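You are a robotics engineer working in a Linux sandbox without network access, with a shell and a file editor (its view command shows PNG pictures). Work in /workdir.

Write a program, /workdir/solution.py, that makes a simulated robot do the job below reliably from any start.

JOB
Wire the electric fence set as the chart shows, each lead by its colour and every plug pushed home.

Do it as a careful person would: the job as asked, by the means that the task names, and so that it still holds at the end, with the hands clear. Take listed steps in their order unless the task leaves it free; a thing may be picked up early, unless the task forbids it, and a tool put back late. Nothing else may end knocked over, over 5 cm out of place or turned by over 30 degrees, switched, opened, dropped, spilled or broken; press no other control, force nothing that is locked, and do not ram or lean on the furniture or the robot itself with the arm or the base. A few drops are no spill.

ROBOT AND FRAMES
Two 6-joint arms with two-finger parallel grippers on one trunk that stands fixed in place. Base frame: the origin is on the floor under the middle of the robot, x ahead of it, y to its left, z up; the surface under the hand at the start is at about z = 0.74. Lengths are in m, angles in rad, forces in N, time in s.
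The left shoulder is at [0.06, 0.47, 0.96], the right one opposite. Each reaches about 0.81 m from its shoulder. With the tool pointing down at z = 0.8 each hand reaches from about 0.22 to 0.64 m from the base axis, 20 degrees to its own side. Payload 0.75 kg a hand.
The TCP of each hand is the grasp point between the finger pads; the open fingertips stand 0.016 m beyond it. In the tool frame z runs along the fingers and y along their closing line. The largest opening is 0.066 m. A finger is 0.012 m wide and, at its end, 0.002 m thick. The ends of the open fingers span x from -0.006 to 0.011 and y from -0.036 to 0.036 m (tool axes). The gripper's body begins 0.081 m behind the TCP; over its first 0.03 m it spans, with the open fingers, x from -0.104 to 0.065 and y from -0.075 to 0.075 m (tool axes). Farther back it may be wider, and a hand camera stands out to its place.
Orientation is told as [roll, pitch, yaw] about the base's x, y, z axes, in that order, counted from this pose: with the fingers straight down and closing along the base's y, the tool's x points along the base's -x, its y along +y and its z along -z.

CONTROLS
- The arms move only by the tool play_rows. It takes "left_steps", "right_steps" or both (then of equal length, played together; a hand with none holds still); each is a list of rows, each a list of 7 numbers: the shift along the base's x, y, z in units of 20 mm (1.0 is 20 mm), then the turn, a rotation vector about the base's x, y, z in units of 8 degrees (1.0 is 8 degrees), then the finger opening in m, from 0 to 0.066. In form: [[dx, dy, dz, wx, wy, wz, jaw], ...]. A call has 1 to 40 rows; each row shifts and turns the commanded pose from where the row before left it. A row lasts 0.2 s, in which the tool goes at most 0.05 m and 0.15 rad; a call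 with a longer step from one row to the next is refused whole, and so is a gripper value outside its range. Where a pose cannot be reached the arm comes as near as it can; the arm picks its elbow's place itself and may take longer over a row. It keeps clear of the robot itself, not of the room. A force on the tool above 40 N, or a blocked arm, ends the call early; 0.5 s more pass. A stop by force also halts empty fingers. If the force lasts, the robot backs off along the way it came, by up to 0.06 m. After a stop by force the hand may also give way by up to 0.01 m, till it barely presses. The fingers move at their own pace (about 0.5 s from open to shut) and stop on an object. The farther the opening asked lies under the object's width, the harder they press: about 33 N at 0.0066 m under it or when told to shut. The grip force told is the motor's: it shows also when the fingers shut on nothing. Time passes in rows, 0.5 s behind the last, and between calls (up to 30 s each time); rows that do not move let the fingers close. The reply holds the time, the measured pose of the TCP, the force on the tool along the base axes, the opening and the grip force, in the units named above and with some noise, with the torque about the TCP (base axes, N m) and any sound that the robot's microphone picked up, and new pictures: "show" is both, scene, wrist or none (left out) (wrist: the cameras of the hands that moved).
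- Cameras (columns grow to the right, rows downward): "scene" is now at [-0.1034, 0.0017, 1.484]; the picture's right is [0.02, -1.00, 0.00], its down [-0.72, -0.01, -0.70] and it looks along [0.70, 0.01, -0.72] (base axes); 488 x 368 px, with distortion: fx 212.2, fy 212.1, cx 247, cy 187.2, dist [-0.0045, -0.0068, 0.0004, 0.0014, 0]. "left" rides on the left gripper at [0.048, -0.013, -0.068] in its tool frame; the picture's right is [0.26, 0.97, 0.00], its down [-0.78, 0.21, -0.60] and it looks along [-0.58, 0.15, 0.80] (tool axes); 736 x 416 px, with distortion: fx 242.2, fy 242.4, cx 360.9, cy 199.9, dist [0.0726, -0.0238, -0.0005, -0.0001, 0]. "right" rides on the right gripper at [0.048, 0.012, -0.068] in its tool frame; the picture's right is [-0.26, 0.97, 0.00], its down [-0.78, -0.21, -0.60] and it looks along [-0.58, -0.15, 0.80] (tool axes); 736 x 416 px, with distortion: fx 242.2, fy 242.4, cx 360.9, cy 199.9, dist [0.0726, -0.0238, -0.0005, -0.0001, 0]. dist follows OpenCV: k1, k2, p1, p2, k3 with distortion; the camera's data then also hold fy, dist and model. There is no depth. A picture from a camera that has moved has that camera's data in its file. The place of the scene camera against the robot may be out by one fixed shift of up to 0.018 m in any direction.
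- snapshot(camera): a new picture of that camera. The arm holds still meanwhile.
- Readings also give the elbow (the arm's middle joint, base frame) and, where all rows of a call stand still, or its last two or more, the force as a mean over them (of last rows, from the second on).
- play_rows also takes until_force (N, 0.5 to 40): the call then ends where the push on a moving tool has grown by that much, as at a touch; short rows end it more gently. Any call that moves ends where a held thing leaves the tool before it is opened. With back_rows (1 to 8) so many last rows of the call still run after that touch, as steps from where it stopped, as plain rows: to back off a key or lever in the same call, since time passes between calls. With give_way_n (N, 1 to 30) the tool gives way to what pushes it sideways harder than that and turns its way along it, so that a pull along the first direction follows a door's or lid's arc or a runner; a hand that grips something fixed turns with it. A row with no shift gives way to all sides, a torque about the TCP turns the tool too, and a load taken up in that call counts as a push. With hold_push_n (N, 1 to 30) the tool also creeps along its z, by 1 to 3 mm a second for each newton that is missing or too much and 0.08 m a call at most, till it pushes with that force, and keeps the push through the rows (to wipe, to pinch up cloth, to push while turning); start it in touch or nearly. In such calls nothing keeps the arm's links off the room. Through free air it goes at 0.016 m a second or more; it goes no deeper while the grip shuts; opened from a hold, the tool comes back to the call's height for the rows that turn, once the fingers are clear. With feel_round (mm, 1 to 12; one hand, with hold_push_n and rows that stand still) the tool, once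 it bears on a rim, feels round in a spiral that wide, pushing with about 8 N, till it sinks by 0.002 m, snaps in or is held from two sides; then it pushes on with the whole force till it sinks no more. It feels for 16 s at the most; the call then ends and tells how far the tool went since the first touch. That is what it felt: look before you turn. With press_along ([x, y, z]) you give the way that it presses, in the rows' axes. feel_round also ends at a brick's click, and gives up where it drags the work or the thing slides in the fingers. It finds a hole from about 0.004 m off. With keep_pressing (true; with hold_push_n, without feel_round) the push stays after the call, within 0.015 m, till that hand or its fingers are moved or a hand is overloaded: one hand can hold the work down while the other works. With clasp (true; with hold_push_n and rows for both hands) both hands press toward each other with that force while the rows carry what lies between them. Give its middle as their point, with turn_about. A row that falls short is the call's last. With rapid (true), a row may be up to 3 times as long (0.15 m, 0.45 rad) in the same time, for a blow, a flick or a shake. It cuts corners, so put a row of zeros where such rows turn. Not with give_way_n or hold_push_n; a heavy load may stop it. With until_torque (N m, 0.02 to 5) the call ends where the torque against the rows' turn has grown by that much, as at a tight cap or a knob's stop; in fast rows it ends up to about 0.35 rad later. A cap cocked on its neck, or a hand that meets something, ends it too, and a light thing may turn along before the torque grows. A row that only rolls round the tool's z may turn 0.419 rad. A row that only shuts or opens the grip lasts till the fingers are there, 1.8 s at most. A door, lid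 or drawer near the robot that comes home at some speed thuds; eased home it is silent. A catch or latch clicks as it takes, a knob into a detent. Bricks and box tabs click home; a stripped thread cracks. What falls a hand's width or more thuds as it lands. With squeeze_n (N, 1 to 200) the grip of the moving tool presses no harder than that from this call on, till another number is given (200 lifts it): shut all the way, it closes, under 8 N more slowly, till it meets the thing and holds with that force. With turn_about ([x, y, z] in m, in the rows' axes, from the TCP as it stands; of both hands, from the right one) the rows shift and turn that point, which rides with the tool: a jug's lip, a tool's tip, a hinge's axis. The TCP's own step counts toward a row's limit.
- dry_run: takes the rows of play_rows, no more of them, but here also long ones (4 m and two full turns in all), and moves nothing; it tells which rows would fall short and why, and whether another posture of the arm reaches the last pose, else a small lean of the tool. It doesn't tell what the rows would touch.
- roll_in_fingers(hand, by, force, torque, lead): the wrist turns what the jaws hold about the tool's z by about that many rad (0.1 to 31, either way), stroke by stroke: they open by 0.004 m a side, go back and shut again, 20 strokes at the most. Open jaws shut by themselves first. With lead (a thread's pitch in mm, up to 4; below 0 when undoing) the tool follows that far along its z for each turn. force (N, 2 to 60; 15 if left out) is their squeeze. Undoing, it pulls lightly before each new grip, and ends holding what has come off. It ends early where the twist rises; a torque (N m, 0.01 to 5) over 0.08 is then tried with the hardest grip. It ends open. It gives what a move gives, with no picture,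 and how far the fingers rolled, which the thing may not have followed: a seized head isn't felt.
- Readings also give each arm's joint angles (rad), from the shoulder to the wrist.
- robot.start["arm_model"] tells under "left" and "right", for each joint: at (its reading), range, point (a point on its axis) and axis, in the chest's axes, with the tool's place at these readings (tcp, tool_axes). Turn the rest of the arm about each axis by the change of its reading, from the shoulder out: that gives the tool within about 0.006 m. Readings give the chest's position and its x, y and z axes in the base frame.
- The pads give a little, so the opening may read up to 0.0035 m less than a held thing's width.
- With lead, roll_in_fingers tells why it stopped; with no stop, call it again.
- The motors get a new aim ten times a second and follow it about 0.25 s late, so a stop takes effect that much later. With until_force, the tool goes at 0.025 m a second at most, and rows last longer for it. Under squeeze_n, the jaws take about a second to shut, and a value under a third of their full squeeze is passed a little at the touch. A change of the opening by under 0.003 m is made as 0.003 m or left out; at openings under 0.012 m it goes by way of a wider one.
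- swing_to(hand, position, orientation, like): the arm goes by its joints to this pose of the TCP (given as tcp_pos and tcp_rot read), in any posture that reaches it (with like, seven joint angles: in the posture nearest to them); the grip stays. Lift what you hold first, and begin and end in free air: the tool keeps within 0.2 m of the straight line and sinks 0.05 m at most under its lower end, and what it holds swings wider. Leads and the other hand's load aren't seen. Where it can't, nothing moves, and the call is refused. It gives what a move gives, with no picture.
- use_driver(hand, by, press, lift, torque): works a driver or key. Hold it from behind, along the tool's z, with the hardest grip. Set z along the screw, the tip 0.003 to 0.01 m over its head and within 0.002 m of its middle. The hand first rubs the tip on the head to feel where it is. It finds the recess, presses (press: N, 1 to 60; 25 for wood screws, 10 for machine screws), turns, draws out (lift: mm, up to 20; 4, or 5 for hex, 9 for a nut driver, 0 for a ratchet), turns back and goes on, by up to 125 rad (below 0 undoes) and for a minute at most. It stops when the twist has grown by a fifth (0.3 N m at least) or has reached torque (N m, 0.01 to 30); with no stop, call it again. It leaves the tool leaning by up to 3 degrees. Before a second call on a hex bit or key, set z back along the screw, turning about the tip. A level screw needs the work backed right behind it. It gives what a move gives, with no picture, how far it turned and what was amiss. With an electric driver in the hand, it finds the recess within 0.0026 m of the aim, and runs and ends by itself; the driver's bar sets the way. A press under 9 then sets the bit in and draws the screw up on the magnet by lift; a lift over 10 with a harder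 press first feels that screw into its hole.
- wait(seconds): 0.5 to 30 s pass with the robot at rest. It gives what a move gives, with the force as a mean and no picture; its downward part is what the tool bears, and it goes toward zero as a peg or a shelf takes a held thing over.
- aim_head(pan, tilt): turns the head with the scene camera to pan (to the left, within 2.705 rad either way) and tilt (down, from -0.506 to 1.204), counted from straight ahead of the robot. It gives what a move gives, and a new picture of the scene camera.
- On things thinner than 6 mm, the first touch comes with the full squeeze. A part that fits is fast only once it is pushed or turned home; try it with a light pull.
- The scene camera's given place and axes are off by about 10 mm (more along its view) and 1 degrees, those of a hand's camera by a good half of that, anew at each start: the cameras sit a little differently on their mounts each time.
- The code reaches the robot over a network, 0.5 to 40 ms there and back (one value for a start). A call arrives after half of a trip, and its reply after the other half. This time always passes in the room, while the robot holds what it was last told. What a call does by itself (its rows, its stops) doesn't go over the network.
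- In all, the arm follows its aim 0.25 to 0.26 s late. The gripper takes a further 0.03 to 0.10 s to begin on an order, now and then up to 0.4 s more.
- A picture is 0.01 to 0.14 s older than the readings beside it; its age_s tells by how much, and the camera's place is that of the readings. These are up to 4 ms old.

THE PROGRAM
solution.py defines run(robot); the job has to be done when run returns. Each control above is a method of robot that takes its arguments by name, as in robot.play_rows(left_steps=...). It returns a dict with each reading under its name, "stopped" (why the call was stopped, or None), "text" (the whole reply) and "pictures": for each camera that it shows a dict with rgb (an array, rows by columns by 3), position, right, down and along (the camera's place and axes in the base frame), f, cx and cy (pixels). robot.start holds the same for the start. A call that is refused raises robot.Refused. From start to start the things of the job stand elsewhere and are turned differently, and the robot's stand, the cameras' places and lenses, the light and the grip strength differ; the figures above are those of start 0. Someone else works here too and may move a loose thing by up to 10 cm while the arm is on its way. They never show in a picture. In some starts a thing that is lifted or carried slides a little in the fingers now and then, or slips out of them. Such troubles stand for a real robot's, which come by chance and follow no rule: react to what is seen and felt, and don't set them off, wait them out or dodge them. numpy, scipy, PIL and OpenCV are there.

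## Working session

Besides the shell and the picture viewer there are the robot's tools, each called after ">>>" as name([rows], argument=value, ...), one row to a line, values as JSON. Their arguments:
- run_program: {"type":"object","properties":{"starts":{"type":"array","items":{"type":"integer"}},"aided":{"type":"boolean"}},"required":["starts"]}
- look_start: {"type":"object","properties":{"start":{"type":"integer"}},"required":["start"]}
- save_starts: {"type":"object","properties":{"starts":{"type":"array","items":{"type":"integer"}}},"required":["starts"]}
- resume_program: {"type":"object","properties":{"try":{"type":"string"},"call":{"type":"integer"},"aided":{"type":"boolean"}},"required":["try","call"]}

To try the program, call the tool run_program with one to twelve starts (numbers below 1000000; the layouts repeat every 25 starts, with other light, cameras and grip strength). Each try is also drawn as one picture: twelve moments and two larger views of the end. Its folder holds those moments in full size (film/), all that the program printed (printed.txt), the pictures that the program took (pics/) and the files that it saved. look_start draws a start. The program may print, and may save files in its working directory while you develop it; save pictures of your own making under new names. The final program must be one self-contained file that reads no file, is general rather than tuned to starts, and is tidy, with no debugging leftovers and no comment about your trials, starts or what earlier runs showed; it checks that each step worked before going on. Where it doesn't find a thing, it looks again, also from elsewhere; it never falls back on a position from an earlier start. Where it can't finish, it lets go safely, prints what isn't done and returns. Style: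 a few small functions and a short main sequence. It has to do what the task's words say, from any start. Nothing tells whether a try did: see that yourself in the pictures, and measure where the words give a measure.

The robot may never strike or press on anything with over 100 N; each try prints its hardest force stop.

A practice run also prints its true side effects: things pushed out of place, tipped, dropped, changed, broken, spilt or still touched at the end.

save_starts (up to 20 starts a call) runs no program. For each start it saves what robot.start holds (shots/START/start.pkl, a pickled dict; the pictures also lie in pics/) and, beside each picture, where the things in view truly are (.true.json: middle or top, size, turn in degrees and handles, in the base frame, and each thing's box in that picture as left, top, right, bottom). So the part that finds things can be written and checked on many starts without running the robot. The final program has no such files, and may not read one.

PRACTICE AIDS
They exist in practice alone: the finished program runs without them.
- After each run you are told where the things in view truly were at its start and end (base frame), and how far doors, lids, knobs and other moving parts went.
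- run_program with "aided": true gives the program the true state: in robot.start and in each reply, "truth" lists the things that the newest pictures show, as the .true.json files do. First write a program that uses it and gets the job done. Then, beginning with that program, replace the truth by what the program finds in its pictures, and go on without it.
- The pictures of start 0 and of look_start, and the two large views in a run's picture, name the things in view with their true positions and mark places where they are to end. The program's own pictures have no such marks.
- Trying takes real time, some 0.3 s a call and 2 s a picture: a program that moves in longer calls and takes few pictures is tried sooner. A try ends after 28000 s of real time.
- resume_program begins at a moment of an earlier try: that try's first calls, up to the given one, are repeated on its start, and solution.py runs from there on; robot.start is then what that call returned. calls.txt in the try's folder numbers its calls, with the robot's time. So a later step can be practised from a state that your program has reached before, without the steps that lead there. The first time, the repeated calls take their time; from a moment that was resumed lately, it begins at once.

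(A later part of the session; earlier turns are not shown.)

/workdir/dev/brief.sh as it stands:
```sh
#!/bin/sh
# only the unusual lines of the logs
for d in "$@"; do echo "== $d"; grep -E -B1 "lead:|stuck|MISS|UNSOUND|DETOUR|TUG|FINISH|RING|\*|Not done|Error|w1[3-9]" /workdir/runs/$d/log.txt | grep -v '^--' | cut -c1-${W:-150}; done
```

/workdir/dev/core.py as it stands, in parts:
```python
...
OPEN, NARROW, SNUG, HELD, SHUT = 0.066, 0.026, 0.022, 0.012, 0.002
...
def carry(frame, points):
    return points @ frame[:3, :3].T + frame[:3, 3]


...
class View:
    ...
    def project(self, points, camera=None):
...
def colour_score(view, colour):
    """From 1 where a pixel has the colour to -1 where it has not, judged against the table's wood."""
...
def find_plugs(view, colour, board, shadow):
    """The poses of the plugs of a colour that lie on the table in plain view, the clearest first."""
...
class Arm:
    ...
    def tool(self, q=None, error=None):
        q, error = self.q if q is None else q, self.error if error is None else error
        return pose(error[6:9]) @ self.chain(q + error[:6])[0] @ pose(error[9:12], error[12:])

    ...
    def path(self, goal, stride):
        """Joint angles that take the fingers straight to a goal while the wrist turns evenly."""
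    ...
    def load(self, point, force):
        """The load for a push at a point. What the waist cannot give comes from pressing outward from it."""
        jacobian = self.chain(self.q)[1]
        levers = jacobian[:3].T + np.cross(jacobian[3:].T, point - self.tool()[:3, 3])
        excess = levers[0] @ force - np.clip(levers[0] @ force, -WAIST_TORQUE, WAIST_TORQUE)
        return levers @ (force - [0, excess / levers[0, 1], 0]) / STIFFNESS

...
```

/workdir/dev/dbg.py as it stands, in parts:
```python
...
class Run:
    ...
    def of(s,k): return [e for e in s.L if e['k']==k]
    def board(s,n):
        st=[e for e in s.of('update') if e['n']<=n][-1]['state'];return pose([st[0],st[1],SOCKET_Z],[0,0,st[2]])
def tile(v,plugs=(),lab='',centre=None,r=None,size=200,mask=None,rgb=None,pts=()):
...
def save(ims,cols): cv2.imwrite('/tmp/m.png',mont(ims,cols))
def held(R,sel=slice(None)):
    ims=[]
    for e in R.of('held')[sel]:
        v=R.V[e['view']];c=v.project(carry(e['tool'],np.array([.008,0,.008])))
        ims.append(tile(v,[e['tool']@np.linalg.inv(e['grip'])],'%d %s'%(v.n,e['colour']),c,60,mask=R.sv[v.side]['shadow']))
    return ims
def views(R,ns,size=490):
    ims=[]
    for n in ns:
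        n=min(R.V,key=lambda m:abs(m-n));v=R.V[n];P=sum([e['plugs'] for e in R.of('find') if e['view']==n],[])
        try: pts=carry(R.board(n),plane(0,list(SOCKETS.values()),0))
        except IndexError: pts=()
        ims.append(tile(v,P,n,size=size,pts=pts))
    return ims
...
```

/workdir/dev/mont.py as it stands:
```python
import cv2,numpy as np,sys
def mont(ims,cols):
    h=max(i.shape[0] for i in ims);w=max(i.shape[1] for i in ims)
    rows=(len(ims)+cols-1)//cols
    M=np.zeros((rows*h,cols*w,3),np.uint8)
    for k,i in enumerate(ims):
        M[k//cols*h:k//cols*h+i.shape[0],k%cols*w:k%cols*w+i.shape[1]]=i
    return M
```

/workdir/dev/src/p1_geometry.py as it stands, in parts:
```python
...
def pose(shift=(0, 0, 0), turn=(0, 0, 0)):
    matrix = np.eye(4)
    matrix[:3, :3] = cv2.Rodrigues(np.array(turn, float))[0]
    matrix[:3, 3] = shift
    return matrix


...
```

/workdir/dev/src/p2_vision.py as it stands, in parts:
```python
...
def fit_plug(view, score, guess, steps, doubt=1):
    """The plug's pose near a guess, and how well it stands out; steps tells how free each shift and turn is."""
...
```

```bash
cd /workdir; W=140 sh dev/brief.sh 025_start15 025_start16 025_start19 025_start22 025_start23 025_start25 025_start28 025_start33
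```

```text
== 025_start15
46|109 yellow (-98 172 -29) (-144 90 -29)
46|109   DETOUR l grip [-6 0 13] [  0. -15.   0.] to (-100 226 0)
348|582 red (-87 -265 -3) (-82 -171 -2)
red lead: the plug is not where it was
354|593 red (-82 -171 -1) (-87 -266 -3)
red lead: the plug is not where it was
360|603 red (-86 -266 -3) (-82 -172 -2)
360|603   TUG (-82 -172 -2)
440|713   grasp r (-101 -269 -35) t30 w11.9 dz-0.0
red lead: a cord holds the hand back
482|782   grasp l (-104 -68 -2) t30 w11.9 dz3.9
495|799    UNSOUND energizer FENCE [6.5 -0.8 15.7] 31
509|819   grasp AGAIN w11.9 dz3.9
522|836    UNSOUND energizer FENCE [12.1 -1.0 15.4] 30
568|896    energizer FENCE [-0.9 -1.0 11.5] 31 r0 touch 2:1.0 2:1.0 [-2.0 -1.9]
574|906    MISS [0 0] 4:0.2 6:0.1 [-0.1 -0.6]
583|917    stuck bore [1.4 -2.4] 4:4.9 | 6:7.3 8:10.4 0:9.4 [-1.9 -0.1] F22
758|1179    energizer GROUND [-6.0 -0.6 13.0] 30 r0 touch 2:0.9 2:1.4 [-1.7 0.0]
766|1191    MISS [0 0] 4:-0.1 6:0.2 [4.4 -3.7]
772|1200    MISS [0 -3] 4:0.4 6:-0.2 [6.1 -4.4]
778|1210    MISS [0 3] 4:0.1 6:-0.1 [3.5 -3.0]
785|1221    MISS [3 0] 4:0.3 6:-0.0 [1.7 -3.5]
== 025_start16
155|275    panel OUT [-3.1 -0.9 13.4] 30 r15 touch 2:3.4 2:3.1 [-1.2 -1.4]
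161|285    MISS [0 0] 4:0.0 6:-0.2 [-2.3 1.9]
331|528    arrester IN [-6.1 0.5 13.7] 31 r0 touch 2:0.7 2:0.8 [1.5 -1.3]
342|544    *  assed its limit at 40 N 
343|545    stuck bore [-1.3 0.5] 4:0.9 6:1.7 7:4.3 | 6:5.7 8:8.2 10:9.1 12:10.4 14:11.5 0:10.9 [0.1 0.1] F33
400|620    energizer FENCE [-5.1 0.1 14.0] 30 r15 touch 2:-0.5 2:-0.3 [1.7 -1.1]
408|632    MISS [0 0] 4:0.2 6:0.5 [-2.6 1.0]
524|790    tester FENCE [-4.4 0.4 14.4] 30 r0 touch 2:0.3 2:0.2 [-1.7 -2.8]
538|810    stuck bore [-1.2 1.3] 4:0.9 6:1.6 7:3.3 8:4.4 | 6:6.1 8:8.4 10:8.0 12:9.1 14:11.2 0:11.1 [0.2 0.0] F25
652|973    tester GROUND [-5.8 0.5 13.7] 31 r0 touch 2:0.7 2:1.4 [0.7 -1.2]
657|982    MISS [0 0] 4:-0.7 6:-0.7 [-5.3 -0.9]
669|1000    stuck bore [-0.7 0.1] 4:1.9 6:3.3 7:5.9 | 6:7.4 8:8.3 10:8.8 12:10.2 14:10.3 0:10.9 [0.8 -0.2] F33
== 025_start19
173|298 black (-67 357 -29) (-113 276 -30)
173|298   DETOUR l grip [-6 0 13] [  0. -15.   0.] to (-100 191 -0)
424|659    arrester IN [-6.5 0.6 13.6] 30 r0 touch 2:1.7 2:1.4 [-1.9 -3.8]
429|668    MISS [0 0] 4:-0.0 6:0.7 [-0.6 -0.2]
579|897 green (-63 -303 -2) (-102 -53 46)
green lead: something is in the way of the fingers
645|997    energizer GROUND [-2.0 0.6 15.7] 31 r30 touch 2:1.7 2:1.6 [-2.4 -1.3]
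654|1008    stuck bore [-1.6 -0.2] 4:5.2 | 6:8.2 8:11.8 0:11.8 [-0.6 0.4] F27
709|1087    tester GROUND [-5.7 0.5 14.0] 32 r0 touch 2:0.8 2:0.7 [0.9 -1.4]
724|1107    stuck bore [-0.5 1.5] 4:1.8 6:3.4 7:5.9 | 6:8.0 8:8.7 10:9.1 12:8.5 14:10.2 0:10.1 [-0.4 0.4] F31
== 025_start22
637|948    tester GROUND [-2.2 -0.0 15.5] 31 r0 touch 2:3.4 2:4.1 [0.9 0.6]
646|963    stuck bore [0.6 1.8] 4:0.4 6:2.5 7:5.3 | 6:5.7 8:7.7 0:7.0 [-0.7 -0.3] F28
== 025_start23
389|604    arrester IN [-5.8 0.3 13.1] 30 r0 touch 2:2.3 2:2.3 [1.4 1.5]
394|613    MISS [0 0] 4:-0.3 6:-0.4 [-5.8 -3.3]
511|772    tester FENCE [-5.6 0.4 13.6] 31 r0 touch 2:1.6 2:1.8 [-0.2 -1.7]
526|792    stuck bore [-0.4 2.0] 4:0.8 6:1.7 7:4.1 | 6:5.8 8:5.9 10:6.7 12:6.7 14:7.7 0:7.5 [-0.4 0.1] F34
602|911 green (-67 -354 15)
602|911   DETOUR r grip [-6 0 15] [  0.  31. 177.] to (-100 -383 -0)
green lead: something is in the way of the fingers
616|941 green (-66 -354 15)
616|941   DETOUR r grip [-6 0 15] [  0.  31. 177.] to (-100 -383 -0)
green lead: something is in the way of the fingers
630|971 green (-65 -353 15)
630|971   TUG (-65 -353 15)
647|993 green (-117 -371 13)
647|993   DETOUR r grip [-6 0 13] [  0. -15.   0.] to (-100 -386 -0)
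712|1089    tester GROUND [-5.0 0.3 14.5] 31 r15 touch 2:2.0 2:2.0 [-2.1 -1.4]
725|1108    stuck bore [-1.1 1.1] 4:1.8 6:2.7 7:5.1 | 6:7.5 8:8.6 10:9.2 12:11.1 14:11.3 0:11.1 [-0.0 -0.2] F35
== 025_start25
162|282    panel OUT [-7.3 -0.6 13.0] 30 r0 touch 2:1.6 2:1.6 [0.5 -1.2]
176|301    stuck bore [0.4 2.6] 4:1.8 6:2.4 7:4.5 | 6:4.8 8:5.9 10:6.9 12:6.9 14:7.7 0:6.4 [-1.3 -0.7] F30
364|573    energizer FENCE [-5.7 1.0 13.1] 37 r0 touch 2:1.7 2:1.5 [2.5 -1.2]
376|589    stuck bore [-1.4 -0.4] 4:3.2 6:4.0 | 6:8.0 8:9.0 10:10.7 12:11.2 14:12.5 0:12.5 [-1.6 0.4] F29
559|838    tester FENCE [-3.9 0.9 13.5] 27 r0 touch 2:2.4 2:3.4 2:3.1 [0.9 -0.9]
568|852    stuck bore [-0.8 2.3] 4:1.5 6:3.4 7:5.8 | 6:5.8 8:6.6 0:6.7 [-0.7 0.1] F33
631|942    energizer GROUND [-7.9 -0.3 13.0] 30 r-30 touch 2:1.8 2:1.2 [-0.4 -1.6]
643|957    * snap assed its limit at 40 N 
701|1045    tester GROUND [-6.1 0.5 13.5] 31 r15 touch 2:2.0 2:2.6 [-1.0 0.0]
707|1054    MISS [0 0] 4:0.2 6:-0.4 [-1.5 -0.1]
712|1063    MISS [0 -3] 4:-0.1 6:0.3 [-5.8 1.0]
718|1073    MISS [0 3] 4:-0.0 6:0.2 [-3.9 1.2]
724|1083    MISS [3 0] 4:0.1 6:0.3 [-4.3 3.8]
729|1092    MISS [-3 0] 4:-0.1 6:0.5 [-6.9 2.5]
== 025_start28
392|608    energizer FENCE [-4.8 0.1 15.1] 31 r30 touch 2:0.4 2:0.5 [2.9 -0.6]
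404|626    *  assed its limit at 40 N 
405|627    stuck bore [-2.0 2.1] 4:0.4 6:1.9 7:4.8 | 6:5.8 8:6.8 10:7.9 12:9.5 14:10.9 0:10.5 [1.6 0.5] F35
520|798    tester FENCE [-5.6 0.4 15.0] 32 r0 touch 2:0.9 2:1.2 [0.6 -1.6]
533|814    stuck bore [-0.7 0.6] 4:2.2 6:3.7 | 6:5.9 8:6.8 10:6.7 12:7.9 14:8.7 0:8.8 [0.6 0.1] F31
597|915    energizer GROUND [-5.0 -0.5 12.9] 30 r-15 touch 2:0.8 2:0.5 [-1.9 -1.2]
610|934    stuck bore [1.5 1.7] 4:0.9 6:2.6 7:5.1 | 6:7.3 8:7.7 10:8.3 12:7.4 14:9.8 0:10.6 [-0.7 1.8] F33
626|958 green (-72 -315 1)
green lead: the plug is not where it was
634|972 green (-71 -315 1)
green lead: the plug is not where it was
642|985 green (-71 -315 1)
642|985   TUG (-71 -315 1)
701|1065    tester GROUND [-3.5 0.1 15.9] 31 r0 touch 2:0.6 2:0.7 [0.7 -0.9]
706|1074    MISS [0 0] 4:0.2 6:0.5 [-7.1 -2.0]
== 025_start33
367|560    energizer FENCE [-5.5 0.1 13.8] 30 r0 touch 2:2.0 2:1.5 [0.8 -1.7]
380|578    *  assed its limit at 40 N 
462|692   grasp r (-82 -66 45) t30 w12.0 dz0.2
blue lead: a cord holds the hand back
582|869    energizer GROUND [-5.4 -0.8 12.8] 30 r-30 touch 2:1.5 2:0.9 [-2.6 -1.0]
595|888    *  assed its limit at 40 N 
596|890    *  assed its limit at 40 N 
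597|890    stuck bore [0.5 3.1] 4:1.5 6:3.0 7:6.9 | 6:6.3 8:7.1 10:7.3 12:6.9 14:8.0 0:7.5 [0.2 0.0] F34
656|977    tester GROUND [-1.3 0.1 16.6] 31 r15 touch 2:1.2 2:1.0 [-0.8 -1.9]
667|992    stuck bore [-1.5 -0.7] 4:1.8 6:4.0 | 6:8.2 8:10.1 0:10.0 [0.2 0.7] F27
```

```bash
cd /workdir/dev; python3 - <<'E'
from dbg import *
ims=[]
for name,ns in (('25_start21',(271,276,282)),('25_start15',(348,353,359)),('25_start28',(626,633,641))):
    R=Run(name);print(name,[n for n in R.V if ns[0]-6<n<ns[-1]+2]);ims+=views(R,ns)
save(ims,3)
E
```

```text
25_start21 [267, 269, 271, 274, 277, 280, 283]
25_start15 [346, 348, 351, 354, 357, 360]
25_start28 [624, 626, 629, 632, 634, 637, 640, 642]
```

View /tmp/m.png

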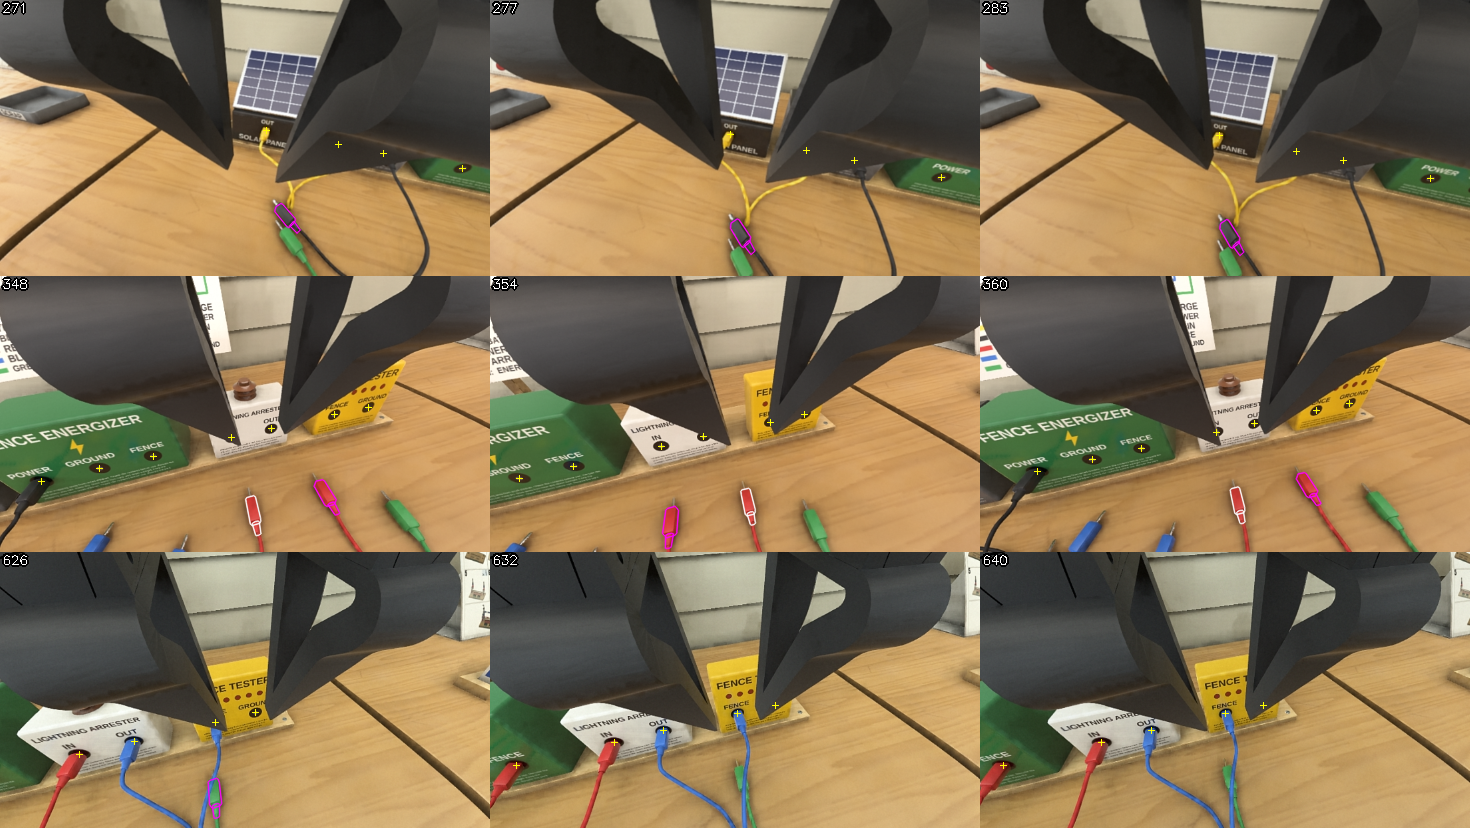

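```bash
cd /workdir/dev; python3 - <<'E'
from dbg import *
import core
ims=[]
for name,ns,col in (('25_start21',(274,280),'black'),('25_start15',(351,357),'red')):
    R=Run(name)
    for n in ns:
        v=R.V[n];sh=R.sv[v.side]['shadows'][NARROW]
        P=sum([e['plugs'] for e in R.of('find') if e['view']==n],[])
        ims.append(tile(v,P,n,size=736,mask=sh))
        f=core.fit_plug
        def g(*a,**k):
            r=f(*a,**k);print('   fit',(np.linalg.inv(R.board(n))@r[0])[:2,3]*1e3,'%.2f'%r[1]);return r
        core.fit_plug=g;print(name,n,len(find_plugs(v,col,R.board(n),sh)));core.fit_plug=f
save(ims,2)
E
```

```text
   fit [-133.9  311.9] 1.08
   fit [-141.6  305.9] 1.02
25_start21 274 0
   fit [-141.3  306.3] 1.16
   fit [-141.8  306. ] 1.08
25_start21 280 0
   fit [ -89.4 -266.4] 1.63
   fit [ -86.8 -266.5] 1.89
   fit [ -89.3 -266.5] 1.63
   fit [ -86.7 -266.6] 1.89
   fit [ -89.  -266.6] 1.63
   fit [ -86.8 -266.6] 1.90
   fit [ -89.3 -266.7] 1.63
   fit [ -86.6 -266.6] 1.90
   fit [ -89.8 -266.5] 1.62
   fit [ -86.9 -266.4] 1.89
   fit [ -89.1 -266.6] 1.63
   fit [ -86.7 -266.5] 1.89
25_start15 351 1
   fit [ -86.3 -266.4] 1.89
   fit [ -89.8 -266.6] 1.58
   fit [ -88.9 -266.5] 1.60
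   fit [ -86.5 -266.4] 1.88
   fit [ -89.9 -266.5] 1.58
   fit [ -86.3 -266.5] 1.89
   fit [ -88.8 -266.5] 1.61
   fit [ -86.4 -266.2] 1.88
   fit [ -89.2 -266.4] 1.60
   fit [ -86.3 -266.4] 1.89
   fit [ -89.5 -266.4] 1.59
   fit [ -86.5 -266.2] 1.88
25_start15 357 1
```

View /tmp/m.png

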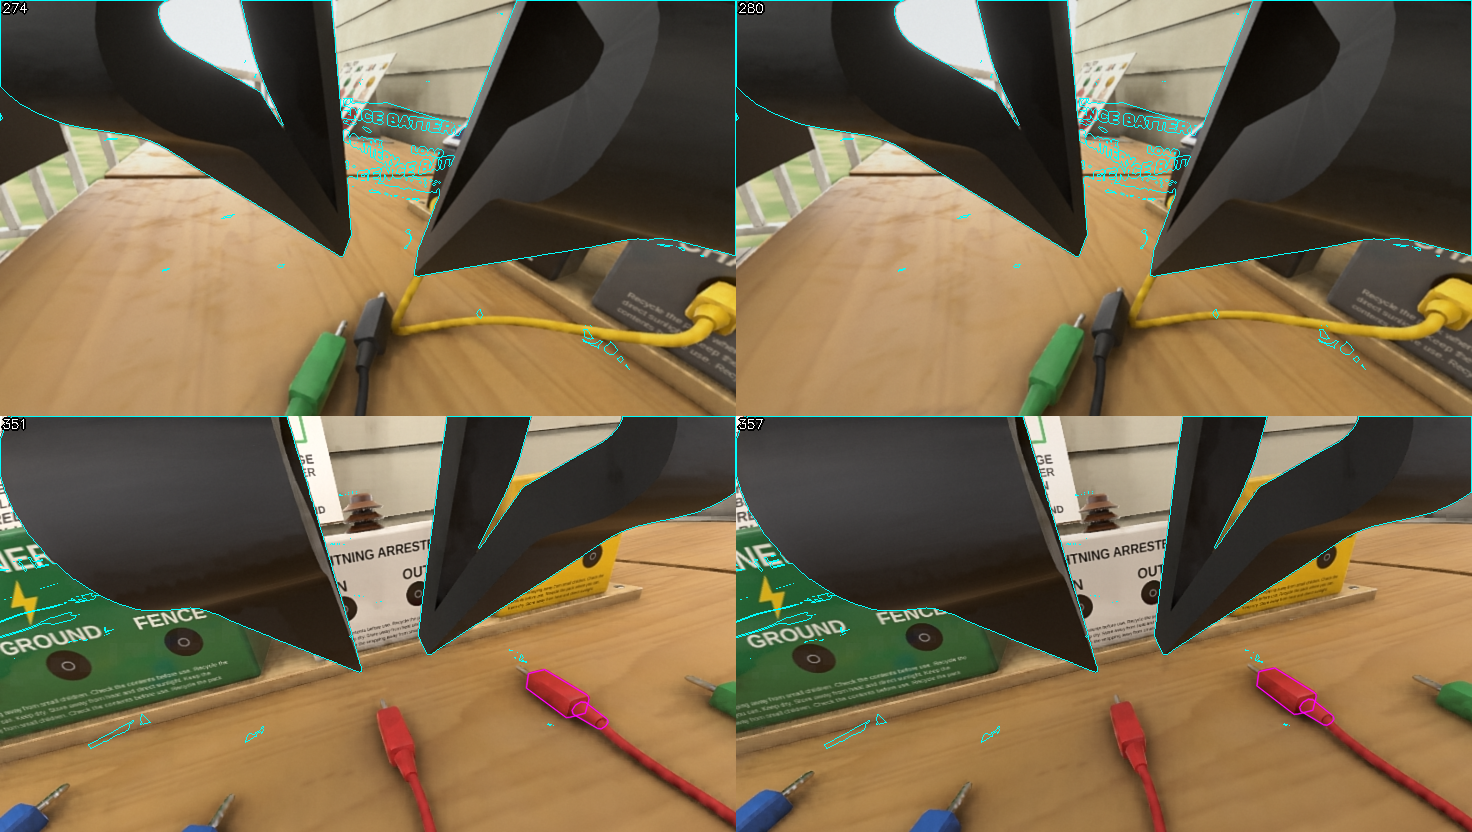

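```bash
cd /workdir/dev; python3 - <<'E'
from dbg import *
import core
R=Run('25_start21');v=R.V[274]
s=colour_score(v,'black');g=colour_score(v,'grey')
c=np.array([736-372,416-325])
ims=[tile(v,(),'',c,60,size=240),tile(v,(),'black',c,60,size=240,rgb=np.dstack([(s+1)*127]*3).astype('u1')),tile(v,(),'grey',c,60,size=240,rgb=np.dstack([(g+1)*127]*3).astype('u1'))]
some = v.rgb.reshape(-1, 3)[::23].astype(float)
wood = some[(some[:, 0] > 1.3 * some[:, 2]) & (some[:, 0] > 1.05 * some[:, 1]) & (some[:, 0] > 110)]
print(np.median(wood,0));print(v.rgb[::-1,::-1][312:340:6,364:390:5].reshape(5,-1))
for nm in ('25_start14','25_start25','25_start21'):
    R=Run(nm)
    H=[e for e in R.of('held') if e['name']=='tester GROUND'][:5]
    for e in H:
        v=R.V[e['view']];c=v.project(carry(e['tool'],np.array([.008,0,.008])))
        ims.append(tile(v,[e['tool']@np.linalg.inv(e['grip'])],'%s %d'%(nm[3:],v.n),c,70,size=240))
save(ims,6)
E
```

```text
[187. 148.  97.]
[[109 102  98  94  92  91  88  87  85  84  82  79  44  34  22  57  44  25]
 [ 92  91  89  90  89  87  85  83  81  48  44  38  40  31  19  49  37  21]
 [ 86  84  83  88  86  85  86  84  82  43  37  29  38  30  19  47  35  17]
 [ 83  83  81  86  84  83  81  79  75  41  34  25  40  32  19  45  34  17]
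 [ 79  78  76  69  66  65  47  44  38  42  35  25  40  31  18  53  39  22]]
```

View /tmp/m.png

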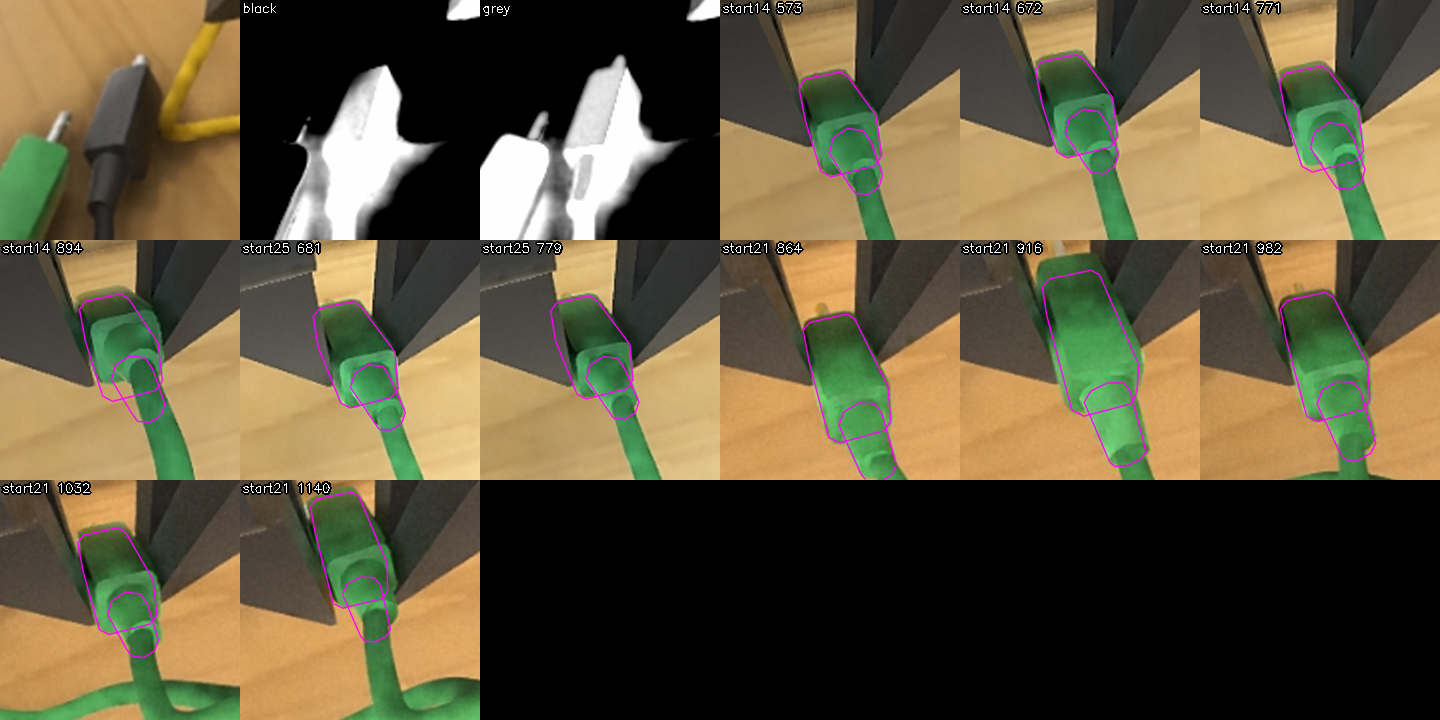

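```bash
cd /workdir; sed -n '/^6[5-9][0-9]|.*green/,$p' runs/025_start25/log.txt | cut -c1-150; sed -n '/^7[0-9][0-9]|.*green/,$p' runs/025_start15/log.txt | cut -c1-150;  sed -n '/^6[0-9][0-9]|.*green/,$p' runs/025_start21/log.txt | grep -v MISS| cut -c1-150; cat dev/theld2.py; cat dev/tstat.py
```

```text
651|973 green (-126 -220 -8)
660|989   grasp r (-126 -220 -9) t30 w11.9 dz0.9
701|1045    tester GROUND [-6.1 0.5 13.5] 31 r15 touch 2:2.0 2:2.6 [-1.0 0.0]
707|1054    MISS [0 0] 4:0.2 6:-0.4 [-1.5 -0.1]
712|1063    MISS [0 -3] 4:-0.1 6:0.3 [-5.8 1.0]
718|1073    MISS [0 3] 4:-0.0 6:0.2 [-3.9 1.2]
724|1083    MISS [3 0] 4:0.1 6:0.3 [-4.3 3.8]
729|1092    MISS [-3 0] 4:-0.1 6:0.5 [-6.9 2.5]
758|1136   grasp AGAIN w11.9 dz0.6
799|1193    tester GROUND [-8.6 0.3 13.0] 31 r15 touch 2:1.5 2:1.7 [0.5 -1.1]
810|1205    OK bore [-1.7 0.1] 4:4.3 | 6:7.0 8:9.0 10:11.5 12:14.2 0:14.1 [-0.7 0.1] F25
827|1244 real 2462 s
719|1127 green (-130 -330 -6) (-94 39 -5)
727|1139   grasp l (-92 39 -5) t30 w11.9 dz0.5
758|1179    energizer GROUND [-6.0 -0.6 13.0] 30 r0 touch 2:0.9 2:1.4 [-1.7 0.0]
766|1191    MISS [0 0] 4:-0.1 6:0.2 [4.4 -3.7]
772|1200    MISS [0 -3] 4:0.4 6:-0.2 [6.1 -4.4]
778|1210    MISS [0 3] 4:0.1 6:-0.1 [3.5 -3.0]
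785|1221    MISS [3 0] 4:0.3 6:-0.0 [1.7 -3.5]
794|1232    OK bore [-0.1 -1.8] 4:3.6 | 6:7.6 8:8.8 10:9.9 12:13.6 0:13.7 [-0.9 0.0] F23
801|1247 green (-130 -330 -6)
809|1260   grasp r (-129 -330 -6) t30 w11.9 dz1.4
843|1305    tester GROUND [-5.5 0.5 13.8] 31 r0 touch 2:0.7 2:0.3 [1.0 -1.2]
855|1323    OK bore [0.1 -0.3] 4:1.2 6:1.7 7:3.8 | 6:7.3 8:9.3 10:11.0 12:12.6 14:14.2 0:14.4 [-0.9 0.4] F30
872|1358 real 2501 s
619|945 green (-70 -127 55) (-164 239 70)
629|964   grasp r (-71 -125 55) t30 w12.1 dz0.7
671|1021    energizer GROUND [-10.2 0.5 11.0] 38 r15 touch 2:2.6 2:2.4 [-0.8 -2.2]
683|1036    OK bore [-0.8 1.4] 4:2.4 6:4.3 | 6:4.4 8:7.8 10:9.8 12:10.0 14:13.6 0:14.0 [-0.4 0.3] F32
690|1053 green (-168 242 17)
690|1053   DETOUR l grip [-6 0 13] [  0. -15.   0.] to (-100 -11 -0)
699|1066   grasp l (-168 243 18) t15 w11.7 dz-0.1
721|1097 green (-120 -10 -63)
721|1097   DETOUR l grip [-6 0 13] [  0. -15.   0.] to (-100 -86 -44)
730|1111   grasp l (-120 -11 -64) t15 w12.1 dz-1.9
752|1151 green (-108 -86 -75)
green lead: something is in the way of the fingers
764|1176 green (-107 -84 -74)
green lead: something is in the way of the fingers
778|1201 green (-105 -82 -73)
778|1201   TUG (-105 -82 -73)
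787|1217   grasp cord w3.5 dz4.3
793|1226   tug done
796|1232 green (-125 -7 -70)
796|1232   DETOUR l grip [-6 0 13] [  0. -15.   0.] to (-100 -83 -28)
806|1253   grasp l (-125 -7 -71) t15 w11.7 dz-1.0
829|1295 green (-104 -86 -84)
839|1312   grasp r (-110 -95 -82) t25 w11.7 dz2.2
864|1347    UNSOUND tester GROUND [3.8 0.4 14.3] 25
890|1386   grasp AGAIN w9.0 dz1.6
916|1423    UNSOUND tester GROUND [6.8 1.8 2.0] 10
green lead: the plug would not go in
946|1473 green (-111 -67 -53)
958|1492   grasp r (-111 -77 -56) t30 w12.1 dz1.4
982|1526    UNSOUND tester GROUND [3.6 0.8 8.8] 22
1007|1564   grasp AGAIN w12.1 dz-0.1
1057|1632    tester GROUND [-6.7 0.8 10.8] 30 r0 touch 2:6.4 2:9.1 2:11.2 2:14.0 2:15.8 [-0.4 2.3]
1115|1722   grasp AGAIN w11.3 dz-2.0
1140|1758    UNSOUND tester GROUND [-9.4 0.9 8.5] 12
green lead: the plug would not go in
1170|1804 green (-118 -73 -58)
1170|1804   TUG (-118 -73 -58)
1179|1817   grasp cord w2.3 dz1.3
1185|1826   tug done
1188|1831 green (-123 -69 -41)
1196|1843   grasp r (-124 -70 -40) t30 w12.1 dz1.2
1238|1900    tester GROUND [-2.0 0.4 13.9] 28 r0 touch 2:2.4 2:3.1 [0.6 -0.0]
1247|1915    stuck bore [0.5 0.1] 4:0.6 6:1.4 7:4.9 | 6:7.1 8:9.1 0:9.2 [-0.1 0.5] F23
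1250|1918   grasp AGAIN w11.7 dz-0.0
1254|1922    OK  6:9.6 8:11.2 10:14.2 0:14.3 [0.9 0.1] F25
1271|1957 real 4380 s
from dbg import *
def ratios(view):
    some = view.rgb.reshape(-1, 3)[::23].astype(float)
    wood = some[(some[:, 0] > 1.3 * some[:, 2]) & (some[:, 0] > 1.05 * some[:, 1]) & (some[:, 0] > 110)]
    wood = np.median(wood, 0) if len(wood) > 200 else WOOD
    r, g, b = cv2.split(cv2.GaussianBlur(((view.rgb + 5.0) / (wood + 5)).astype("f4"), (0, 0), 0.6))
    return r,g,b,np.log(r / g), np.log(b / g)
def nw(view):
    r,g,b,redder,bluer=ratios(view)
    return np.clip(np.maximum(np.log(b/r)-0.45,1.5*(0.42-r))/0.15,-1,1)
def fit(R,e,mode):
    V=[R.V[n] for n in e['views']];sh=R.sv[V[1].side]['shadow']
    S=[colour_score(v,e['colour']) for v in V]
    if mode: S=[np.maximum(s,nw(v) if mode==1 else cv2.erode(colour_score(v,'grey'),None)) for s,v in zip(S,V)]
    score=np.minimum(*S)*(sh<0)
    tool=e['tool'];plug=expected=tool@np.linalg.inv(e['prior'])
    for _ in range(2): plug,c=fit_plug(V[1],score,plug,[0.003,0.0007,0.0015,0,0.12,0],15)
    free=np.linalg.inv(plug)@tool
    plug,c=fit_plug(V[1],score,expected,[0.003,0.0007,0.0015,0,0.03,0],15)
    return free,np.linalg.inv(plug)@tool,c,score,V[1]
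if __name__=='__main__':
  ims=[]
  for name in sys.argv[1:]:
    R=Run(name)
    for e in R.of('held'):
        s='%s %4d %-6s'%(name[-2:],e['n'],e['colour'])
        for mode in (1,2):
            f,g,c,score,v=fit(R,e,mode);s+=' | free t%.0f fixed %s c%.1f'%(np.degrees(np.arcsin(f[0,2])),g[:3,3]*1e3,c)
        print(s)
        cc=v.project(carry(e['tool'],np.array([.008,0,.008])))
        ims.append(tile(v,[e['tool']@np.linalg.inv(f)],'%d t%.0f'%(v.n,np.degrees(np.arcsin(f[0,2]))),cc,65,size=170,mask=score))
  save(ims[:36],9)
import re,sys,glob,numpy as np
rows=[]
for f in sorted(sum([glob.glob('/workdir/runs/%s*/log.txt'%a) for a in sys.argv[1:]],[])):
    L=open(f).read().split('\n')
    for i,l in enumerate(L):
        m=re.search(r'(\w+ \w+) \[(\S+) (\S+) (\S+)\] (\d+) r(\S+) touch.* 2:(\S+) \[',l)
        if m:
            miss=0
            for k in L[i+1:i+8]:
                if 'MISS' in k: miss+=1
                b=re.search(r'bore \[(\S+) (\S+)\]',k)
                if b: rows.append((m[1],*map(float,m.groups()[1:]),float(b[1]),float(b[2]),miss,'stuck' in k));break
A=np.array([r[1:] for r in rows],float);np.set_printoptions(precision=2,suppress=True)
print('n',len(A),'cols x y z tilt roll touch by bz miss stuck')
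for n in dict.fromkeys(r[0] for r in rows):
    k=np.array([r[0]==n for r in rows]);print('%-17s'%n,A[k].mean(0),A[k][:,5:8].std(0))
k=A[:,5]<5;X=np.c_[np.ones(k.sum()),A[k,5],A[k,2]-13];print('bz ~ 1,touch,z',np.linalg.lstsq(X,A[k,7],rcond=None)[0])
```

```bash
cd /workdir/dev; cat > theld3.py <<'E'
from dbg import *
import re,os
def collect():
    D=[]
    for d in sorted(glob.glob('/workdir/runs/02[1345]_*')):
        R=Run(d.split('/')[-1]);L=R.L
        for i,e in enumerate(L):
            if e['k']=='held':
                touch=[]
                for f in L[i+1:]:
                    if f['k']=='held':break
                    if f['k']=='press':
                        if f['force']!=2:break
                        touch.append(f['tip'][0]*1e3)
                V=[R.V[n] for n in e['views']]
                for v in V: v.truth=None
                D.append(dict(run=d.split('/')[-1],e=e,V=V,sh=R.sv[V[1].side]['shadow'],touch=touch[-1] if touch else np.nan))
    pickle.dump(D,open('/tmp/held.pkl','wb'));print(len(D))
if __name__=='__main__': collect()
E
time python3 theld3.py; python3 - <<'E'
import sys;sys.path.insert(0,'/workdir/dev')
from dbg import *
D=pickle.load(open('/tmp/held.pkl','rb'))
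t=np.array([d['touch'] for d in D]);print(np.nanpercentile(t,[1,5,25,50,75,90,95,99]),np.isnan(t).sum())
for i,d in enumerate(D):
    g=d['e']['grip']
    if not d['touch']<3.5: print(i,d['run'],d['e']['n'],d['e']['colour'],g[:3,3]*1e3,'%.0f'%np.degrees(np.arcsin(g[0,2])),'%.1f'%d['touch'])
E
```

```text
243
[-0.9 -0.3  0.5  1.   1.6  2.4  3.1  9.1] 17
7 021_start1 462 blue [-4.8  0.7 14. ] 31 4.0
27 023_start10 530 blue [11.1  0.5 15.1] 30 nan
28 023_start10 565 blue [-14.4   1.    3.2] 30 nan
29 023_start10 598 blue [-7.   0.8  7.5] 7 nan
30 023_start10 676 blue [-5.1  1.2  9.3] 50 nan
31 023_start10 719 blue [-9.4  1.5  8.7] 32 8.5
89 024_start10 585 blue [-1.2  0.1 17.2] 30 nan
113 025_start14 672 green [-7.3  0.4 11. ] 34 8.0
114 025_start14 771 green [-5.4  0.7 13.1] 36 12.2
115 025_start14 894 green [-6.8  1.4 12.2] 31 8.4
122 025_start15 458 red [-5.4  0.5 13. ] 30 nan
123 025_start15 495 red [ 6.5 -0.8 15.7] 31 nan
124 025_start15 522 red [12.1 -1.  15.4] 30 nan
141 025_start17 131 yellow [ 0.3  1.5 16.5] 8 nan
142 025_start17 177 yellow [-6.3 -0.6 14.5] 22 nan
143 025_start17 215 yellow [-11.3   0.5  12.3] 41 9.3
172 025_start21 864 green [ 3.8  0.4 14.3] 25 nan
173 025_start21 916 green [6.8 1.8 2. ] 10 nan
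174 025_start21 982 green [3.6 0.8 8.8] 22 nan
175 025_start21 1032 green [-6.7  0.8 10.8] 30 15.8
176 025_start21 1140 green [-9.4  0.9  8.5] 12 nan
187 025_start22 615 green [-2.2 -0.  15.5] 31 4.1
198 025_start24 67 yellow [-3.7 -0.9 13.8] 23 nan
199 025_start24 97 yellow [-2.3 -0.9 15.7] 22 nan
203 025_start24 305 black [-6.4 -0.5 13. ] 30 nan
204 025_start24 349 black [-7.1 -0.8 13.5] 30 4.3
real	0m6.438s
user	0m1.297s
sys	0m2.328s
```

```bash
cd /workdir/dev; cat > theld4.py <<'E'
from dbg import *
D=pickle.load(open('/tmp/held.pkl','rb'))
def mk(d,size):
    e,V,sh=d['e'],d['V'],d['sh']
    S=[np.maximum(colour_score(v,e['colour']),cv2.erode(colour_score(v,'grey'),None)) for v in V]
    score=np.minimum(*S)
    if size:
        k=cv2.getStructuringElement(cv2.MORPH_ELLIPSE,(size,size))
        score=cv2.morphologyEx(np.maximum(score,np.sign(sh)),cv2.MORPH_OPEN,k)
    return score*(sh<0)
def fit(d,size,starts=(0,),steps=(0.003,0.0007,0.0015,0,0.12,0)):
    e,V=d['e'],d['V'];score=mk(d,size);tool=e['tool'];expected=tool@np.linalg.inv(e['prior']);out=[]
    for s in starts:
        plug=expected@pose(turn=[0,s,0])
        for _ in range(2): plug,c=fit_plug(V[1],score,plug,list(steps),15)
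        out.append((c,plug))
    c,plug=max(out,key=lambda x:x[0])
    return np.linalg.inv(plug)@tool,c,score
def tl(g): return np.degrees(np.arcsin(g[0,2]))
if __name__=='__main__':
    ims=[]
    for i in [31,30,113,114,115,143,175,176,141,142,198,199,7,187,204,0,2,4,6,8,100,120,140,160]:
        d=D[i];e=d['e'];v=d['V'][1];g,c,score=fit(d,int(sys.argv[1]),(0,0.3))
        cc=v.project(carry(e['tool'],np.array([.008,0,.008])))
        ims.append(tile(v,[e['tool']@np.linalg.inv(g)],'%d t%.0f>%.0f d%.1f c%.1f'%(i,tl(e['grip']),tl(g),d['touch'],c),cc,70,size=190,mask=score))
    save(ims,8)
E
time python3 theld4.py 17
```

```text
real	0m5.775s
user	0m4.827s
sys	0m0.590s
```

View /tmp/m.png

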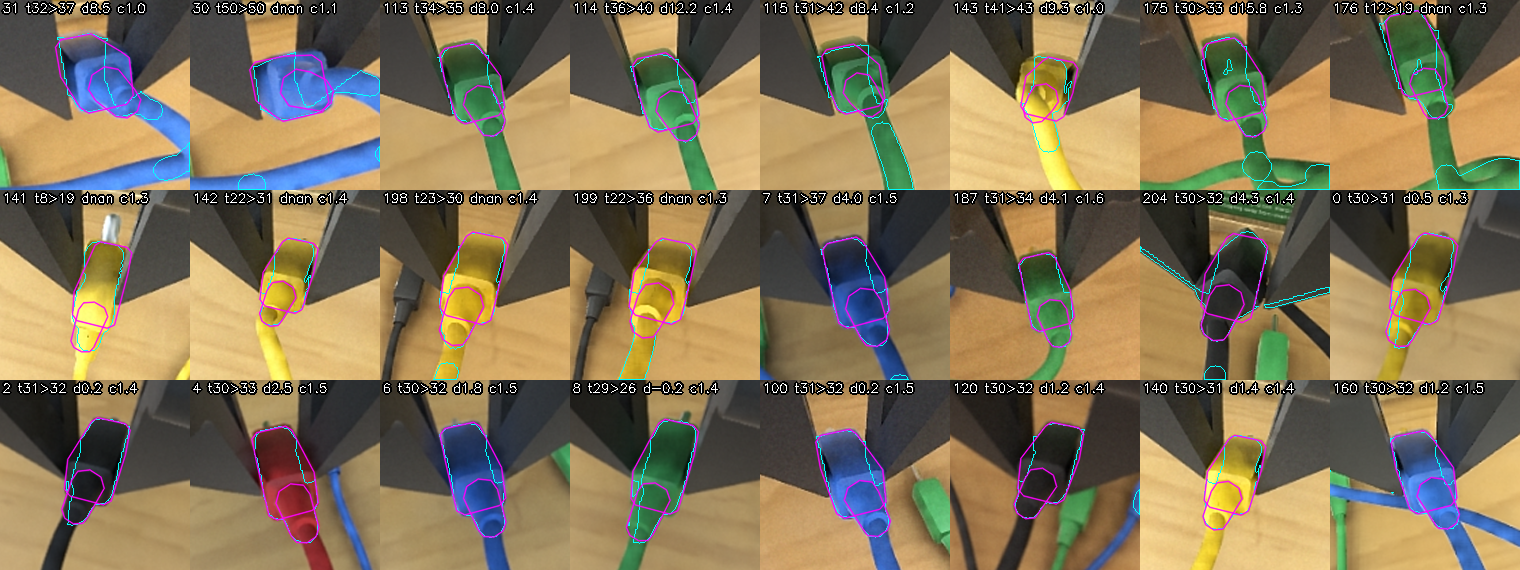

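```bash
cd /workdir/dev; cat > theld5.py <<'E'
from theld4 import *
ims=[]
for i in [31,113,114,115,143,175,7,187,0,6,100,160]:
    d=D[i];e=d['e'];v=d['V'][1];score=mk(d,int(sys.argv[1]));tool=e['tool'];expected=tool@np.linalg.inv(e['prior']);out=[]
    for back in (0,0.008):
      for s in (0,0.2):
        plug=expected@pose([-back,0,back/2],[0,s,0])
        for _ in range(3): plug,c=fit_plug(v,score,plug,[0.003,0.0007,0.002,0,0.12,0],2)
        g=np.linalg.inv(plug)@tool;out.append((c,g))
    print(i,'touch %.1f'%d['touch'],'old',e['grip'][:3,3]*1e3,'%.0f'%tl(e['grip']),*['| %s %.0f c%.2f'%(g[:3,3]*1e3,tl(g),c) for c,g in out])
    c,g=max(out,key=lambda x:x[0])
    cc=v.project(carry(e['tool'],np.array([.008,0,.008])))
    ims.append(tile(v,[e['tool']@np.linalg.inv(g)],'%d t%.0f>%.0f d%.1f c%.1f'%(i,tl(e['grip']),tl(g),d['touch'],c),cc,55,size=360))
save(ims,4)
print(np.linalg.inv(v.camera)[:3,3], (np.linalg.inv(expected)@v.camera)[:3,3]*1e3)
E
time python3 theld5.py 19
```

```text
31 touch 8.5 old [-9.4  1.5  8.7] 32 | [-0.7  0.2  5. ] 39 c1.07 | [-0.7  0.3  5. ] 39 c1.07 | [-0.7  0.3  5. ] 39 c1.07 | [-0.7  0.2  5. ] 39 c1.07
113 touch 8.0 old [-7.3  0.4 11. ] 34 | [-7.4  0.5 10.6] 35 c1.41 | [-6.8  0.3 10.3] 36 c1.39 | [-6.7  0.3 10.2] 36 c1.40 | [-6.9  0.3 10.3] 36 c1.39
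114 touch 12.2 old [-5.4  0.7 13.1] 36 | [-6.   0.6 12. ] 40 c1.43 | [-5.3  0.5 11.6] 41 c1.42 | [-5.4  0.5 11.6] 40 c1.42 | [-5.1  0.5 11.5] 41 c1.42
115 touch 8.4 old [-6.8  1.4 12.2] 31 | [-3.7  0.6  7. ] 46 c1.23 | [-4.9  0.8  7.2] 45 c1.24 | [-3.7  0.6  6.9] 45 c1.23 | [-3.6  0.6  6.9] 45 c1.22
143 touch 9.3 old [-11.3   0.5  12.3] 41 | [-17.4  -1.6  13.4] 43 c1.13 | [-18.1  -1.6  13.8] 42 c1.14 | [-8.1 -0.9  9.6] 48 c1.05 | [-7.  -0.9  9.4] 49 c1.05
175 touch 15.8 old [-6.7  0.8 10.8] 30 | [-3.3  0.5  7.7] 35 c1.33 | [-3.3  0.5  7.7] 35 c1.33 | [-3.1  0.4  7.6] 35 c1.32 | [-2.5  0.3  7.2] 36 c1.32
7 touch 4.0 old [-4.8  0.7 14. ] 31 | [-4.4  0.3 12. ] 38 c1.49 | [-4.5  0.3 12. ] 38 c1.49 | [-4.5  0.3 12. ] 38 c1.49 | [-4.4  0.3 12. ] 38 c1.49
187 touch 4.1 old [-2.2 -0.  15.5] 31 | [-3.7  0.  15.5] 35 c1.57 | [-3.4  0.  15.2] 35 c1.57 | [-3.2 -0.  15.1] 35 c1.57 | [-3.3 -0.  15.2] 35 c1.57
0 touch 0.5 old [-4.6 -0.9 12.7] 30 | [-5.4 -0.9 12.5] 33 c1.31 | [-5.7 -1.  12.8] 32 c1.31 | [-5.4 -0.9 12.5] 33 c1.31 | [-5.5 -1.  12.7] 32 c1.31
6 touch 1.8 old [-5.3  0.1 13.4] 30 | [-5.9  0.1 12.6] 33 c1.49 | [-6.   0.1 12.7] 33 c1.49 | [-5.9  0.  12.6] 33 c1.49 | [-5.8  0.  12.5] 33 c1.48
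100 touch 0.2 old [-5.6  0.  14.1] 31 | [-6.8  0.1 14.4] 32 c1.51 | [-6.8  0.1 14.3] 32 c1.51 | [-6.7  0.1 14.2] 32 c1.51 | [-6.7  0.1 14.3] 32 c1.51
160 touch 1.2 old [-4.8  0.6 13.2] 30 | [-5.2  0.5 12.9] 32 c1.48 | [-5.2  0.5 12.9] 32 c1.48 | [-5.   0.4 12.7] 33 c1.48 | [-5.1  0.5 12.8] 32 c1.48
[ 0.2 -0.9  0.4] [-83.1  12.3  47.1]
real	0m6.706s
user	0m6.065s
sys	0m0.430s
```

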